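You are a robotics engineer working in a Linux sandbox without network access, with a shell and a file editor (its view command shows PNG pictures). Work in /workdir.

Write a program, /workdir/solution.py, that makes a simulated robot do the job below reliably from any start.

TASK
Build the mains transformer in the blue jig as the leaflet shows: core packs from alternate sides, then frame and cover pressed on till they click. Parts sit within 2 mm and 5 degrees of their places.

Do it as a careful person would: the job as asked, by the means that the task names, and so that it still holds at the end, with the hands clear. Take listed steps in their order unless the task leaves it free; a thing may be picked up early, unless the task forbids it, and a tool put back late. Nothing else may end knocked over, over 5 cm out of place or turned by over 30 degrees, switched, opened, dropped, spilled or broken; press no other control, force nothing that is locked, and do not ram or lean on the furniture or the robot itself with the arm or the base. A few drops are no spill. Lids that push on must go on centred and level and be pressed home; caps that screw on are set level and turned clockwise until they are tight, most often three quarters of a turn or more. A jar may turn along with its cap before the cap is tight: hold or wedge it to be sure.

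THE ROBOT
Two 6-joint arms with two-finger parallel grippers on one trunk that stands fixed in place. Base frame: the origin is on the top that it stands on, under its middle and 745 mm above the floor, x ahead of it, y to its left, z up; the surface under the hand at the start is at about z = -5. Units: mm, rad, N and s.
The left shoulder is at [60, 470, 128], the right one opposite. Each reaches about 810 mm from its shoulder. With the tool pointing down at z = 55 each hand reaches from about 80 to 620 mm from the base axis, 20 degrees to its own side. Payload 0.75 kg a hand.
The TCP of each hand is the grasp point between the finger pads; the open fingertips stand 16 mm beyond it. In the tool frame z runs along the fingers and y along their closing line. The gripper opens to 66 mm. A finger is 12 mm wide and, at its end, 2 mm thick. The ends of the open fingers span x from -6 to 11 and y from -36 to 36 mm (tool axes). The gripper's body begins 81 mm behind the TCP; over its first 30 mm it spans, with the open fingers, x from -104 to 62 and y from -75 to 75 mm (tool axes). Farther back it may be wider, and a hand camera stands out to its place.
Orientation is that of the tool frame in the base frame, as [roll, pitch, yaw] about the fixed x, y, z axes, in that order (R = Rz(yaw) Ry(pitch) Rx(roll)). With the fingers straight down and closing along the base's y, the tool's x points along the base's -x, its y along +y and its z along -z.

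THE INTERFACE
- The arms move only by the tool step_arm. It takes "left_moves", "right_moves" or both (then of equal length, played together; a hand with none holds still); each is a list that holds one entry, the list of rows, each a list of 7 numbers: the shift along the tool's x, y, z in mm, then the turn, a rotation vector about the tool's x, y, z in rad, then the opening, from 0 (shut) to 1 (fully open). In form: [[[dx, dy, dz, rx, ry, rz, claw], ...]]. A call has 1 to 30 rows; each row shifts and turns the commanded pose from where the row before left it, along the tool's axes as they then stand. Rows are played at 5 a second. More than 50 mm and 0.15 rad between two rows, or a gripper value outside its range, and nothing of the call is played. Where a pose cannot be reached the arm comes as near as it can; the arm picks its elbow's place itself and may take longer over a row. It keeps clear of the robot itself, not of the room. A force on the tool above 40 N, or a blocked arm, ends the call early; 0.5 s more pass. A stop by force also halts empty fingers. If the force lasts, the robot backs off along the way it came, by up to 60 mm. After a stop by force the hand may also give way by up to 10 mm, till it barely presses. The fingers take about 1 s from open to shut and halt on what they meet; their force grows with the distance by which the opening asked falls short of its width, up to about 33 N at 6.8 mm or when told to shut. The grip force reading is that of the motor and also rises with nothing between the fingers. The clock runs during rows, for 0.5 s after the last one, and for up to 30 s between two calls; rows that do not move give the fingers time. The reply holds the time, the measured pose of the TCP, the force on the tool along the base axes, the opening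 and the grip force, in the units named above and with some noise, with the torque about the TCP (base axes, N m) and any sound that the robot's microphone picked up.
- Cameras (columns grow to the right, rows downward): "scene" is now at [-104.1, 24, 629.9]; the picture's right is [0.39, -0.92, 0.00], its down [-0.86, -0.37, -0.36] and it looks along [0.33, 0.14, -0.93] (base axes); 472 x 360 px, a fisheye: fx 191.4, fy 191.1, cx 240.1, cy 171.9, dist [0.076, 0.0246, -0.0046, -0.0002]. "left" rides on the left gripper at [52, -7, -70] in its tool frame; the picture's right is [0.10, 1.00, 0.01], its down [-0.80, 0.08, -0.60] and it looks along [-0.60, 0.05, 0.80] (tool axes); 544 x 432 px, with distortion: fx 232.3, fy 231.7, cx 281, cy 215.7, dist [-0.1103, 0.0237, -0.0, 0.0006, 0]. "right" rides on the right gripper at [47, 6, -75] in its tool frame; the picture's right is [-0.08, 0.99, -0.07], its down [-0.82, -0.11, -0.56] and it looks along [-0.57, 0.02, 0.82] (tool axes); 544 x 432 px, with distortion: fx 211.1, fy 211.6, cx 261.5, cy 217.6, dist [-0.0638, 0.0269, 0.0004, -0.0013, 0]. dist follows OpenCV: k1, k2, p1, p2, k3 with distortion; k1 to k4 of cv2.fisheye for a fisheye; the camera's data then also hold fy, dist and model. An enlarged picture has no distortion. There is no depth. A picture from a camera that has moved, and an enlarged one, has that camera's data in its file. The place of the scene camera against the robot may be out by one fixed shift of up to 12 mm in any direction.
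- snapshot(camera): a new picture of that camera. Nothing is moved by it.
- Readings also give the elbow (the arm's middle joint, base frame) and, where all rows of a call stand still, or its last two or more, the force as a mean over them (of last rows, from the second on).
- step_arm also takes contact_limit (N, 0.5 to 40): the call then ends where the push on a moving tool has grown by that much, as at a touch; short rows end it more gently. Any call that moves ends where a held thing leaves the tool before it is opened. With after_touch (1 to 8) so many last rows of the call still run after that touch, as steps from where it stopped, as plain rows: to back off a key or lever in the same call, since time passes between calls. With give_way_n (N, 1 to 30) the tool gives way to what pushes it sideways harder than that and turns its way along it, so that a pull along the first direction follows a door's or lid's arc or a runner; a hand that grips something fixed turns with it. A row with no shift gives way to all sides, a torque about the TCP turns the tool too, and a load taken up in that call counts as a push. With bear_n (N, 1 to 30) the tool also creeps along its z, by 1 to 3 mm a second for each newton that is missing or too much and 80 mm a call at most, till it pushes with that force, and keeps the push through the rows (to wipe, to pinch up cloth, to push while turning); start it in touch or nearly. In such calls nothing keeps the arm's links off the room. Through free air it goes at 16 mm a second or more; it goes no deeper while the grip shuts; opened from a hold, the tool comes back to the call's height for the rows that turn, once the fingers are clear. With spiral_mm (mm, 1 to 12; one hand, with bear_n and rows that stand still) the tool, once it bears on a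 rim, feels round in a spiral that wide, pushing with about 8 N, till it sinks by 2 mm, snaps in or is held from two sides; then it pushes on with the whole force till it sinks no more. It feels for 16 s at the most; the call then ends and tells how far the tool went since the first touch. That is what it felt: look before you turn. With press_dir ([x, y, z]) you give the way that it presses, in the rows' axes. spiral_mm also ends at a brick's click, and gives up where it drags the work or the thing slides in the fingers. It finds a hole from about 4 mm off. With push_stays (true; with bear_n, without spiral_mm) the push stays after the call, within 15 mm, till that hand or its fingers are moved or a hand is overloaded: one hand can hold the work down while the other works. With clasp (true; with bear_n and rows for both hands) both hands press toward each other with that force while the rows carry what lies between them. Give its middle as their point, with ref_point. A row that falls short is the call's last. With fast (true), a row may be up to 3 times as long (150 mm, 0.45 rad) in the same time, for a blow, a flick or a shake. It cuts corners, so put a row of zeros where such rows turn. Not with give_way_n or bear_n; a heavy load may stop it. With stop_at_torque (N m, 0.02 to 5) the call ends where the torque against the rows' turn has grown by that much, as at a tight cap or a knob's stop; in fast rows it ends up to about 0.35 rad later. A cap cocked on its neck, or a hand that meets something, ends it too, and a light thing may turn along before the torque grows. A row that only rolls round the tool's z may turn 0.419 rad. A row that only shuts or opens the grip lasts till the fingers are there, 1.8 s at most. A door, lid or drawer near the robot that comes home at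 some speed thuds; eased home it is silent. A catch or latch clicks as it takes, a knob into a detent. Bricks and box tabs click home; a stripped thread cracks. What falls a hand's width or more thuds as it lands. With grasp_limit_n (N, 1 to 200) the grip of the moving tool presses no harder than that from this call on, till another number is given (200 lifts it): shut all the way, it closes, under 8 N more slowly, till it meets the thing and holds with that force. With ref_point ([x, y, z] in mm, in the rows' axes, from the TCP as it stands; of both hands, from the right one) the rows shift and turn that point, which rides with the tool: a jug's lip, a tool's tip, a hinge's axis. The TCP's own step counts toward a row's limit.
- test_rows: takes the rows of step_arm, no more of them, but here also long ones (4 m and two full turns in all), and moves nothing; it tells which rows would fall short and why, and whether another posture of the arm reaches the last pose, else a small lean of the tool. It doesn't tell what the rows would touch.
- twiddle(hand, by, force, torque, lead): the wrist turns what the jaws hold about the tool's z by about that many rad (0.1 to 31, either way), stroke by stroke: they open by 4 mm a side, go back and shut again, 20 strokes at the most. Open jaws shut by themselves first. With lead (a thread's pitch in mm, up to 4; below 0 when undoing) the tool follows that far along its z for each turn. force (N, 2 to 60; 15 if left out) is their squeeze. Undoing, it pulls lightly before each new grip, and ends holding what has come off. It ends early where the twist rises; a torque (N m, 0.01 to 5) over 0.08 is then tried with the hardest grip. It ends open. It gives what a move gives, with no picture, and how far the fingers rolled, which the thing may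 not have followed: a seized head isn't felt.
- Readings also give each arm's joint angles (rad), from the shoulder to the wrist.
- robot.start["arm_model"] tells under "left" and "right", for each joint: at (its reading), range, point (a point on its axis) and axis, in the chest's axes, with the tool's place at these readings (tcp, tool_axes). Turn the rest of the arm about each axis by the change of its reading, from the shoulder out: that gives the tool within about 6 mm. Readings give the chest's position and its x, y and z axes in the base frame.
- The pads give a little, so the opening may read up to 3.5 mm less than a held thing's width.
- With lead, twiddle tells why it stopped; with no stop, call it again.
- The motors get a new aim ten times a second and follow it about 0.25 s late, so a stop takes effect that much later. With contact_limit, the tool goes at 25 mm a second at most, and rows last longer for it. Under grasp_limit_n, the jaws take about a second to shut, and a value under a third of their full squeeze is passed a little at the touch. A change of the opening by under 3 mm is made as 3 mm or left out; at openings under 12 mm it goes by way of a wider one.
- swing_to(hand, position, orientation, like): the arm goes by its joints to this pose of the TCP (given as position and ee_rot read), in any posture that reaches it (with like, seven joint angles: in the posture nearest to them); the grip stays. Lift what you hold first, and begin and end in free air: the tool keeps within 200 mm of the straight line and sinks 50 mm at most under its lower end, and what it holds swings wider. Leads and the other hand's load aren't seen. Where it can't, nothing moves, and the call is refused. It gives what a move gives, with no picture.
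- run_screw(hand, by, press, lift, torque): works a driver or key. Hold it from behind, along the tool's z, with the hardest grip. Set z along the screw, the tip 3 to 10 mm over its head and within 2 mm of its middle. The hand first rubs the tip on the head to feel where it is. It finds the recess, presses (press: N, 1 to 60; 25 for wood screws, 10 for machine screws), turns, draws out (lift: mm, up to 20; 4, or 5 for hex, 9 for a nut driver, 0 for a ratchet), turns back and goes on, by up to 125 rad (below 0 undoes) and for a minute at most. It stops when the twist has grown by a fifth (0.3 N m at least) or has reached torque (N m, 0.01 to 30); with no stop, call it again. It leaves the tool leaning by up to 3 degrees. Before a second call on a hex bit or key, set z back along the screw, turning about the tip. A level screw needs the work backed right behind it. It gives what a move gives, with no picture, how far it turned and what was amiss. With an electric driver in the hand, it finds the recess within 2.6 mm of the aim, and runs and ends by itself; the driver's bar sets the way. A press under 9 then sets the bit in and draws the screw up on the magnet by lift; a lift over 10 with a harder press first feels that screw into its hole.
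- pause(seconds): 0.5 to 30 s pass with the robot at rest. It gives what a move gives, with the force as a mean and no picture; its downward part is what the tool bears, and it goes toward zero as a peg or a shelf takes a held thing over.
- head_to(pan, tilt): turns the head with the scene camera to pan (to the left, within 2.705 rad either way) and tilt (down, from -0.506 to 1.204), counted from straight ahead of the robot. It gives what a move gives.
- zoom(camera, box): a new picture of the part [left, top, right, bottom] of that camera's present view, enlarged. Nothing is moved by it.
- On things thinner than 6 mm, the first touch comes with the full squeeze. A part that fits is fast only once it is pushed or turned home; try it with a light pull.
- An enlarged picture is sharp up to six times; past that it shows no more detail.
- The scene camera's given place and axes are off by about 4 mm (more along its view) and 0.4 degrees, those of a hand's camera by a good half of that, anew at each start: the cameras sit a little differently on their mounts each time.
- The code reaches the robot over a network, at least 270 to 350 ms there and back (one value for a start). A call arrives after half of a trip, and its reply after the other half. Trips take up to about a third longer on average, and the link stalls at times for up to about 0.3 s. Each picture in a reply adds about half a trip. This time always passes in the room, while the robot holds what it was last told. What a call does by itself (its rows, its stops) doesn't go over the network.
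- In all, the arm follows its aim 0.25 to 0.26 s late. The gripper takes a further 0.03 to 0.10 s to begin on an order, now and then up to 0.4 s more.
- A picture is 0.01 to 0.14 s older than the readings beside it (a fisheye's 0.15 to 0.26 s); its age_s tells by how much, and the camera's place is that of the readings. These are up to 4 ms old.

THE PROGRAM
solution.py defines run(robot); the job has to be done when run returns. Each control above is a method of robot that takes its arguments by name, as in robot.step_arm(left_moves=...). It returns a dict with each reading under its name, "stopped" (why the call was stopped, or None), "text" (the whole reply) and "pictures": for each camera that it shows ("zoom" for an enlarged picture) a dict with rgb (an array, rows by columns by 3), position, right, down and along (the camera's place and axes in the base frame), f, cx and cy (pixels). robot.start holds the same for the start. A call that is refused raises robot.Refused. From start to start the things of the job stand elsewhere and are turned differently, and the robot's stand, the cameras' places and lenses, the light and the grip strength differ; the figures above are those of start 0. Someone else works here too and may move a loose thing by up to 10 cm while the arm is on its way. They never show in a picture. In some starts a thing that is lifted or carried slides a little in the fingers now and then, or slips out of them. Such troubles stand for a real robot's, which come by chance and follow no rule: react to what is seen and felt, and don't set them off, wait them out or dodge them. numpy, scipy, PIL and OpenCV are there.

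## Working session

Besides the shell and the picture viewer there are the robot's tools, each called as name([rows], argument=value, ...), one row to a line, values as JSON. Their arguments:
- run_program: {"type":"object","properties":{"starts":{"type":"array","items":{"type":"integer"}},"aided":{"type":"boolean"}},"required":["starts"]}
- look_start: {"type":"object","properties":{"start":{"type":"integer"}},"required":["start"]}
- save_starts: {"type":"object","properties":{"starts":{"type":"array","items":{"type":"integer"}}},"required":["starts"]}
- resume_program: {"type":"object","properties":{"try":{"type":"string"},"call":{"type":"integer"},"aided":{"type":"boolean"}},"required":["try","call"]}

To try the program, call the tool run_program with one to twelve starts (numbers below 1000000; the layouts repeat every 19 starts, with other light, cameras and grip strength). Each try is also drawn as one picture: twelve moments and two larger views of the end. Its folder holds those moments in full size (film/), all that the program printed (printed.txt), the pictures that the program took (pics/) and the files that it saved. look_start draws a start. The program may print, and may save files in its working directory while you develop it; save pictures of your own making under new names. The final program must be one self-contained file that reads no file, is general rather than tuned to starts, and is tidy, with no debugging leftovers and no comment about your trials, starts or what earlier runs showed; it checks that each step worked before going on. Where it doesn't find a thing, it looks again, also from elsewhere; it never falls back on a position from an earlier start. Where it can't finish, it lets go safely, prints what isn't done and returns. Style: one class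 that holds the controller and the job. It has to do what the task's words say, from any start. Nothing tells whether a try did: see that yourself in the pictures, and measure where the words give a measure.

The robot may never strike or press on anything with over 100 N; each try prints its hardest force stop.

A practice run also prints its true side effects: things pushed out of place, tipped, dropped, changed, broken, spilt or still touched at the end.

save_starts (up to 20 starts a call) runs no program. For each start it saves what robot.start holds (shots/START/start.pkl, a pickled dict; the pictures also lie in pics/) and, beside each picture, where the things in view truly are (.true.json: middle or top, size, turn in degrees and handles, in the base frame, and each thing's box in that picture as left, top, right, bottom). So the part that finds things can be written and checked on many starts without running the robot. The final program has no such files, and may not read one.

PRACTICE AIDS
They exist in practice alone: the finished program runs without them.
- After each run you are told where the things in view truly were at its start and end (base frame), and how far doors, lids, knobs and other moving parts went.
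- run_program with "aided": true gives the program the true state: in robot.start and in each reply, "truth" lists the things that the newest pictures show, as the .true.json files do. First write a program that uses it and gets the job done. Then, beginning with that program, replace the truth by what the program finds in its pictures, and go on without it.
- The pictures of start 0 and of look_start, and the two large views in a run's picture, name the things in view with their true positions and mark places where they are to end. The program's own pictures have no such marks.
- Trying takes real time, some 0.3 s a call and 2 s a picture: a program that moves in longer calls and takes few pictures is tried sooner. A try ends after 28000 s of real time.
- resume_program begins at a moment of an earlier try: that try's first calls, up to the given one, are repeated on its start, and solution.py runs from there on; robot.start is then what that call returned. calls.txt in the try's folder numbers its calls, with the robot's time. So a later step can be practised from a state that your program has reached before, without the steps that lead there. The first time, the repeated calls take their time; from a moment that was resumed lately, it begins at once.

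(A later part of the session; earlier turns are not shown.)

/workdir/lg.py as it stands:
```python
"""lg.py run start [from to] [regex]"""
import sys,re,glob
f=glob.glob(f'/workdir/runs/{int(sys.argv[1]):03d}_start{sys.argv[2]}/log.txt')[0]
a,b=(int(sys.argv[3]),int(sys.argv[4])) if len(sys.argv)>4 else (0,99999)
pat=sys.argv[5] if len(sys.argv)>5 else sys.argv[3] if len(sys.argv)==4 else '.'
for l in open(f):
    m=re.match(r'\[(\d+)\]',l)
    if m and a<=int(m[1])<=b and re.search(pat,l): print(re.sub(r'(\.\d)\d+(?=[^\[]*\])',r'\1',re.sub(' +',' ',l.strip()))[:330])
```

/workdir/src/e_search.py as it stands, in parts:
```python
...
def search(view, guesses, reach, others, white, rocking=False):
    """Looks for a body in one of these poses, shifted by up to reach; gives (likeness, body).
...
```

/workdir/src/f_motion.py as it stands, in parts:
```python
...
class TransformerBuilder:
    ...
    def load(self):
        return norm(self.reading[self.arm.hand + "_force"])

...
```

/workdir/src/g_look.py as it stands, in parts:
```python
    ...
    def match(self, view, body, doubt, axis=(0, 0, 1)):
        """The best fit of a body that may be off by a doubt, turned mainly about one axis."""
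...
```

```bash
cd /workdir && python lg.py 049 165 640 880 'press|lower|MISHAP|TXT|pinched' | cut -c1-160; echo; python lg.py 049 168 640 780 'press|lower|MISHAP|TXT|pinched' | cut -c1-160
```

```text
[668] lower 0.000 [ 0.5 -0.2 29.6 -0.0 -4.8 0.1] [0.5, 3.1, -0.6]
[669] lower 0.000 [-0.9 -0.1 25.2 0.0 -0.0 -0. ] [-2.1, -5.9, -1.2]
[670] lower 0.000 [-0.3 0.0 20.6 -0.1 -0.1 0.0] [-0.3, -0.1, 2.5]
[671] lower 0.000 [-0.8 -0.4 16.3 -0.1 -0.1 0.1] [-0.8, 1.4, 2.5]
[672] lower 0.000 [-0.5 0.2 11.8 -0.1 0.0 0.0] [-0.5, 0.9, 2.5]
[673] lower 0.000 [-0.5 -0.2 6.9 -0.1 -0.1 0.1] [0.8, 0.6, 2.4]
[674] lower 0.250 [-0.1 0.3 6.5 0.1 -0.1 0. ] [-1.2, -2.5, 8.9]
[675] lower 0.575 [ 0.1 0.6 6.6 0.2 -0.1 -0.1] [0.4, -0.5, -1.2]
[676] lower 0.997 [ 0.1 0.8 6.6 0.2 -0.1 -0.1] [-1.3, -0.5, 0.3]
[677] lower 1.547 [ 0.1 0.7 6.6 0.1 -0.2 -0.0] [-0.6, -2.4, -0.7]
[678] lower 2.261 [ 0.0 0.7 6.6 0.1 -0.2 -0.0] [-0.2, 0.0, 2.5]
[679] lower 3.189 [ 0.2 0.7 6.5 -0.0 -0.4 0.0] [-1.1, -2.1, 2.8]
[680] lower 4.396 [ 0.2 0.8 6.5 -0.0 -0.3 -0.1] [-1.5, -0.7, 2.2]
[681] lower 5.964 [-0.0 0.6 6.5 -0.1 -0.2 -0.0] [0.5, 0.6, 3.6]
[682] lower 8.004 [ 0.1 0.7 6.5 -0.1 -0.3 0.0] [0.0, -2.6, 7.7]
[684] MISHAP the frame would not go home
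[700] lower 0.000 [-0.5 -0.2 30.7 0.0 -4.6 0.1] [-0.5, -1.4, -1.5]
[701] lower 0.000 [-0.2 0.7 25.9 0.1 -0.1 0.2] [-1.6, -5.8, -1.4]
[702] lower 0.000 [-0.0 0.1 20.9 -0.0 -0.0 0.0] [-1.8, 0.5, 3.3]
[703] lower 0.000 [ 0.5 0.5 16.1 -0.0 -0.1 -0.2] [-0.4, 1.3, 3.2]
[704] lower 0.000 [ 0.1 -0.0 11.8 0.0 -0.1 -0.1] [0.2, 0.9, 1.6]
[705] lower 0.000 [-0.3 -0.5 6.7 -0.1 -0.0 -0.1 ] [-0.4, -0.7, 3.0]
[706] lower 0.250 [ 0.9 0.7 6.4 0.2 -0.4 -0.0] [0.1, -1.7, 11.5]
[707] lower 0.575 [ 0.7 0.9 6.6 0.3 -0.3 -0.1] [-0.1, 0.4, 0.6]
[708] lower 0.997 [ 0.5 0.8 6.6 0.3 -0.2 -0.1] [-0.4, 0.7, -0.1]
[709] lower 1.547 [ 0.1 0.6 6.7 0.2 -0.0 -0.1] [-0.5, 0.8, -0.4]
[710] lower 2.261 [ 0.5 0.8 6.6 0.2 -0.3 -0.1] [-0.8, 0.8, 1.9]
[711] lower 3.189 [ 0.5 0.6 6.6 0.1 -0.3 0.1] [0.4, -1.5, 2.4]
[712] lower 4.396 [ 0.3 0.4 6.6 0.1 -0.1 0.0] [-0.9, 2.2, 3.9]
[713] lower 5.964 [ 0.7 0.6 6.5 0.2 -0.3 -0.1] [-0.8, -1.1, 5.8]
[714] lower 8.004 [ 0.7 0.7 6.5 0.3 -0.2 -0.1] [0.5, -0.7, 8.5]
[716] MISHAP the frame would not go home
[719] lower 0.000 [ 2.8 1.8 36.6 0.5 -0.8 -0.0] [-0.6, 1.1, 1.8]
[720] lower 0.000 [-0.6 0.8 32.1 0.2 -0.1 -0.0] [0.2, 0.9, 1.5]
[721] lower 0.000 [ 1.1 0.2 27.5 0.1 -0.2 -0.1] [0.5, 0.9, 2.2]
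[722] lower 0.000 [ 0.2 0.2 22.4 0.0 -0.0 0.0] [0.3, 1.3, 1.4]
[723] lower 0.000 [ 0.4 0.3 17.4 0.0 -0.0 0.0] [-0.5, 0.3, 2.5]
[724] lower 0.000 [ 0.2 0.3 13.2 0.0 -0.0 0.1] [-0.6, 0.6, 2.2]
[725] lower 0.000 [ 0.1 0.5 10.1 0.1 -0.1 0.0] [0.9, 1.0, 6.4]
[726] lower 0.250 [ 0.3 0.7 10.1 0.2 -0.1 0.0] [-1.7, -4.1, 12.3]
[727] lower 0.575 [ 0.1 0.5 10.0 0.2 0. -0.1 ] [2.3, 3.1, 2.8]
[728] lower 0.997 [-0.3 0.0 10.1 0.1 0.1 0.0] [-1.4, -2.9, -1.3]
[742] pinched 44.122 [ 0.0 0.2 -0.6]
[756] pinched 44.422 [ 0.5 -0.0 0.1]
[768] pinched 44.422 [-0.3 0.2 0.9]
[781] pinched 44.421 [ 0.2 -0.1 0.4]
[827] lower 0.000 [-0.3 0.8 30.7 -0.0 -4.5 0.1] [-1.1, -7.2, -1.6]
[828] lower 0.000 [-0.5 1.1 25.8 0.0 -0.2 0.0] [-2.4, -6.6, -1.2]
[829] lower 0.000 [-0.7 1.0 20.4 0.0 -0.2 0.1 ] [-1.1, 0.5, 1.7]
[830] lower 0.000 [-0.1 0.6 14.9 0.0 -0.2 0.0] [0.2, 0.9, 2.4]
[831] lower 0.000 [-0.3 0.6 9.9 0.1 -0.3 0.0] [-0.6, 0.9, 1.8]
[832] lower 0.000 [-0.2 0.6 4.6 0.0 -0.3 0.1] [-0.3, 1.4, 2.4]
[833] lower 0.000 [-0.1 0.3 0.8 0.1 -0.3 0.1] [0.3, 1.6, 2.6]
[836] press 4.000 [1.0, 0.7, 2.1] [ 0. -0. 0. -0. 0. -0.]
[837] press 6.000 [-0.1, 0.0, 5.8] [ 0. -0. -0.2 -0.0 -0.0 0. ]
[838] press 8.000 [-0.3, 0.1, 9.8] [-0.1 -0. -0.4 -0. 0. -0. ]
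[839] press 10.000 [-0.1, 1.2, 14.1] [-0.1 -0. -0.5 -0. 0. -0. ]
[840] press 12.000 [0.7, -0.7, 16.2] [-0.1 -0. -0.7 -0. 0. -0. ]
[841] TXT step_arm ['heard: snap']
[841] press 14.000 [1.4, 1.6, 17.0] [ 0. -0. -1.8 -0.0 -0.0 0. ]
[865] lower 0.000 [-0.6 0.7 36.4 0.5 -0.1 -0.1] [-4.3, 11.1, 0.6]
[866] lower 0.000 [ 0.3 0.9 32.5 0.3 -0.0 -0. ] [-1.2, 2.9, 1.3]
[867] lower 0.000 [ 0.1 -1.1 25.4 -0. 0.0 -0.0] [1.5, -2.5, 1.9]
[868] lower 0.000 [ 0.4 0.9 21.1 0.2 -0.2 -0.0] [-1.7, 3.4, 1.3]
[869] lower 0.000 [-0.6 -0.8 14.5 0.0 -0.0 -0.0] [-1.1, 2.4, 1.8]
[870] lower 0.000 [ 0.0 0.8 9.8 0.0 -0.0 -0.0] [-5.9, 10.7, 1.5]
[871] lower 0.250 [ 0.1 1. 9.8 0.2 -0.0 -0.0] [3.5, -4.9, 10.2]
[872] lower 0.575 [ 0.3 -0.5 10.0 -0. 0.0 -0.0] [0.7, -1.2, -0.3]
[873] lower 0.997 [-0.1 -0.7 10.0 0.1 0.0 -0.0] [0.2, 0.8, -0.4]

[676] lower 0.000 [-0.2 -0.4 28.2 0.0 -4.5 0.4] [-2.3, -4.2, 0.4]
[677] lower 0.000 [-0.4 0.1 22.2 -0.1 -0.0 -0.0] [-1.5, -6.4, -0.8]
[678] lower 0.000 [ 0.0 0.2 15.9 -0.2 -0.0 0.0] [-0.1, -0.5, 2.6]
[679] lower 0.000 [ 0.2 0.5 11.0 -0. -0.3 0.2] [-0.3, 1.3, 1.9]
[680] lower 0.000 [ 0.7 -0.0 5.3 0. -0.1 0.1] [-0.4, 0.3, 3.0]
[681] lower 0.250 [ 0.9 0.4 3.5 0.1 -0.2 -0.0] [1.3, -0.1, 7.6]
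[682] lower 0.575 [ 0.8 0.5 3.6 0.1 -0.2 -0.0] [-0.5, -2.9, 1.5]
[683] lower 0.997 [ 0.8 0.5 3.6 0.1 -0.1 -0.1] [0.7, -1.0, 2.9]
[684] lower 1.547 [ 0.8 0.5 3.6 0.1 -0.1 -0.1] [-0.9, -2.2, 3.9]
[685] lower 2.261 [ 0.9 0.4 3.3 0.1 -0.1 -0.2] [0.5, 0.4, 3.4]
[686] lower 3.189 [ 0.9 0.5 3.3 0.1 -0.1 -0.1] [-0.1, -2.9, 4.0]
[687] lower 4.396 [ 0.8 0.4 3.1 0.1 -0.0 -0.1] [-0.3, -1.1, 4.8]
[688] lower 5.964 [ 0.9 0.4 3.1 0.1 -0.0 0.0] [-0.5, -3.6, 7.2]
[689] lower 8.004 [ 1.0 0.0 3.0 0.1 -0.0 0.1] [-0.5, -2.1, 8.3]
[691] MISHAP the frame would not go home
[710] lower 0.000 [-0.6 0.7 28.6 0.0 -4.7 0.1] [0.3, 2.1, -0.2]
[711] lower 0.000 [-0.2 0.1 23.8 0.0 -0.2 -0.1] [-2.0, -6.8, -1.1]
[712] lower 0.000 [-0.0 0.0 19.0 0.0 -0.2 -0.0] [0.0, 1.0, 2.8]
[713] lower 0.000 [-0.1 -0.0 13.9 0.0 -0.2 0.0] [-0.1, 0.2, 2.3]
[714] lower 0.000 [ 0.3 0.5 9.6 0.0 -0.3 -0.0] [-0.2, 1.8, 2.3]
[715] lower 0.000 [ 0.5 0.2 5.8 0.0 -0.2 0.1] [0.9, 1.1, 2.6]
[716] lower 0.000 [ 0.5 0.3 1.2 -0.0 -0.1 0.1] [-0.2, 1.5, 2.3]
[719] press 4.000 [-0.4, 1.2, 1.7] [ 0. -0. -0. -0. 0. -0.]
[720] press 6.000 [-0.5, -0.6, 5.3] [-0.1 -0.5 -0.8 -0.1 -0.0 -0.0]
[721] press 8.000 [-0.1, -3.0, 8.6] [-0.1 -0.5 -0.9 -0.2 0.0 -0.0]
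[722] press 10.000 [-1.1, -1.8, 11.9] [-0.1 -0.5 -1. -0.2 0.0 -0.0]
[723] press 12.000 [-0.1, -1.1, 14.5] [-0.1 -0.6 -1. -0.2 0.0 -0.0]
[724] press 14.000 [-0.5, -0.1, 17.6] [-0.1 -0.6 -1.1 -0.2 0.0 -0.0]
[725] press 16.000 [-0.1, -0.3, 20.7] [-0.1 -0.5 -1.1 -0.2 0.0 -0.1]
[726] TXT step_arm ['heard: snap']
[726] press 18.000 [0.9, 0.8, 22.0] [ 0.3 -0.3 -1.9 -0.3 -0.0 -0.1]
[760] lower 0.000 [ 0.4 0.0 10.2 -0.6 0.2 0.0] [-0.3, 1.5, -0.3]
[761] lower 0.000 [ 0.3 0.2 5.4 0.1 -0.0 -0.2] [-0.7, 5.4, 0.6]
[762] lower 0.250 [ 1.4 -0.1 4.6 0.0 -0.3 -0.0] [0.1, 1.6, 12.1]
[763] lower 0.250 [0.1 0.6 3.7 0.1 0.0 0.1] [0.6, 1.4, -0.6]
[764] lower 0.575 [ 0.0 0.3 3.7 0.0 0.2 -0.1] [-0.5, -0.9, 0.0]
[765] lower 0.575 [ 0.2 0.3 2.5 0.0 0.2 -0.0] [-0.1, 0.5, 0.0]
[766] lower 0.575 [ 0.5 0.1 1.5 -0.0 0.1 0.1] [-0.4, 3.1, 0.7]
[767] press 4.000 [-0.5, -1.7, 3.1] [-0. 0. -0. 0. -0. 0.]
[768] press 6.000 [0.8, -0.8, 5.7] [-0. 0. -0.1 0. -0. 0. ]
[769] press 8.000 [-0.1, -2.5, 9.3] [-0. 0. -0.2 0. -0. 0. ]
[770] press 10.000 [-0.5, -2.0, 13.6] [-0. 0. -0.4 0. -0. 0. ]
[771] TXT step_arm ['heard: snap']
[771] press 12.000 [-0.8, 0.2, 16.4] [ 0.1 -0.3 -1.5 -0.2 0.1 0. ]
```

```bash
cd /workdir && grep -E "TRUE|pinched|MISHAP" runs/050_start167/log.txt | cut -c1-330 | sed -n 3,40p; python lg.py 050 167 176 263 'RESULT'
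```

```text
[255] pinched 45.799 [-0.16 -0.36  1.06]
[263] TRUE ma 127,-8,47 y87 t0 | e- 127,-13,31 y87 t0 | st 128,11,31 y87 t0
[319] TRUE ma 127,-9,47 y87 t0 | e- 127,-14,31 y87 t0 | st 131,21,31 y91 t0 | e- 128,-3,39 y-93 t0
[365] pinched 46.115 [-0.31 -0.29  0.72]
[373] TRUE ma 127,-9,47 y87 t0 | st 126,-27,39 y87 t0 | e- 127,-14,31 y87 t0 | st 131,21,31 y91 t0 | e- 128,-4,39 y-93 t0
[470] TRUE ma 127,-8,47 y87 t0 | e- 127,-12,47 y87 t0 | st 126,-27,39 y87 t0 | e- 127,-14,31 y87 t0 | st 131,21,31 y91 t0 | e- 128,-3,39 y-93 t0
[518] pinched 53.239 [-0.35  0.69  0.95]
[534] pinched 53.241 [-0.2   0.23  0.57]
[549] pinched 53.236 [-0.39  0.   -0.12]
[564] pinched 53.234 [-0.46  0.01 -0.49]
[572] TRUE ma 127,-8,47 y87 t0 | e- 128,-14,47 y87 t0 | st 129,10,47 y88 t0 | st 126,-27,39 y87 t0 | e- 127,-14,31 y87 t0 | st 131,21,31 y91 t0 | e- 128,-3,39 y-93 t0
[572] MISHAP the I pack does not sit in its place
[626] TRUE ma 127,-8,47 y87 t0 | e- 128,-14,47 y87 t0 | st 129,11,47 y87 t0 | st 126,-27,39 y87 t0 | e- 127,-14,31 y87 t0 | st 131,21,31 y91 t0 | e- 128,-3,39 y-93 t0
[731] TRUE ma 127,-9,47 y87 t0 | e- 127,-14,47 y87 t0 | st 129,11,47 y86 t0 | e- 127,-4,55 y-93 t0 | st 126,-27,39 y86 t0 | e- 127,-14,31 y87 t0 | st 131,21,31 y91 t0 | e- 128,-3,39 y-93 t0
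[771] TRUE ma 127,-9,47 y87 t0 | e- 127,-14,47 y87 t0 | st 129,11,47 y86 t0 | e- 127,-4,55 y-93 t0 | st 126,-27,39 y86 t0 | e- 127,-14,31 y87 t0 | st 131,21,31 y91 t0 | e- 128,-3,39 y-93 t0 | st 126,-28,55 y87 t0
[832] MISHAP the frame would not go home
[882] MISHAP the frame would not go home
[913] pinched 44.183 [ 0.33 -0.54 -0.08]
[926] pinched 44.381 [ 0.18 -0.09 -0.17]
[942] pinched 44.381 [0.08 0.6  0.16]
[958] pinched 44.381 [-0.47 -0.16 -0.56]
[1042] TRUE ma 127,-8,47 y87 t0 | e- 127,-13,47 y87 t0 | st 129,10,47 y87 t0 | e- 127,-4,55 y-93 t0 | st 126,-26,39 y87 t0 | e- 127,-13,31 y87 t0 | st 131,10,31 y87 t0 | e- 128,-4,39 y-93 t0 | st 127,-27,55 y87 t0 | cl 127,-8,45 y87 t0
[1089] TRUE ma 127,-8,47 y87 t0 | e- 127,-13,47 y87 t0 | st 129,10,47 y87 t0 | e- 127,-4,55 y-93 t0 | st 126,-26,39 y87 t0 | e- 127,-13,31 y87 t0 | st 131,10,31 y87 t0 | e- 128,-4,39 y-93 t0 | st 126,-27,55 y87 t0 | cl 127,-8,45 y87 t0 | te 127,-8,77 y-93 t0
[176] RESULT 1 E pack [-0.4 0.2 -0.3 0.0 -0.8 0.0]
[240] RESULT 0 coil [-0.0 0.1 0.1 -0.1 -0.3 -0.1]
[241] RESULT 1 E pack [-0.8 0.2 -0.1 -0.2 -0.5 0.2]
[242] RESULT 2 I pack [-0.9 -0.0 -0.2 -0.0 -0.0 0.2]
[261] RESULT 0 coil [-0.0 0.1 -0.2 -0.4 -0.0 -0.1]
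[262] RESULT 1 E pack [ 0.1 0.2 -0.3 -0.1 -0.3 -0.0]
[263] RESULT 2 I pack [-0.5 -0.0 -0.0 -0.0 -0.1 -0.1]
```

```bash
cd /workdir && cat dev/fin2.py; cat sumr.py; ls runs/050_start167 runs/050_start167/pics | head -20
```

```text
"""fin2.py runs : measured final offsets against the jig's nominal places"""
import sys; sys.path.insert(0,'/workdir/dev')
from lib import *
A=[]
for run in sys.argv[1:]:
  for d in sorted(glob.glob(f'/workdir/runs/{int(run):03d}_start*')):
    s=d.split('start')[1]; b=builder(run,s)
    if len(b.built)<11: continue
    o=np.array([p.pose[:3,3]-st.pose[:3,3]*b.scale for p,st in zip(b.built,STEPS)]); A.append(o)
    print(s,'%.3f'%b.scale,' | '.join('%.1f,%.1f'%tuple(x[:2]) for x in o),' max %.1f'%norms(o[:,:2]).max())
A=np.array(A); print(A.mean(0).T); print(A.std(0).T)
"""sumr.py run : one-line summary per start"""
import sys,glob,re
for d in sorted(glob.glob(f'/workdir/runs/{int(sys.argv[1]):03d}_start*'),key=lambda d:int(d.split('start')[1])):
    L=open(d+'/log.txt').read(); ev=re.findall(r'\[(\d+)\] (DROP \w+|MISHAP (?!dropped on).*)',L)
    short=lambda s:re.sub(r'stopped in row \d+ \(\w+ hand\): |MISHAP |the |; commanded.*|; the comm.*| \(the read.*','',s)
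    print(d.split('start')[1],'calls',re.findall(r'^\[(\d+)\]',L,re.M)[-1],'DONE' if 'CHECKPOINT done' in L else 'FAILED','; '.join(f'{a} {short(b)}' for a,b in ev)[:700])
runs/050_start167:
calls.txt
ck
film
film.png
log.txt
moves.txt
pics
printed.txt
solution.py
v

runs/050_start167/pics:
000_left.json
000_left.png
000_right.json
000_right.png
000_scene.json
000_scene.png
008_scene.json
```

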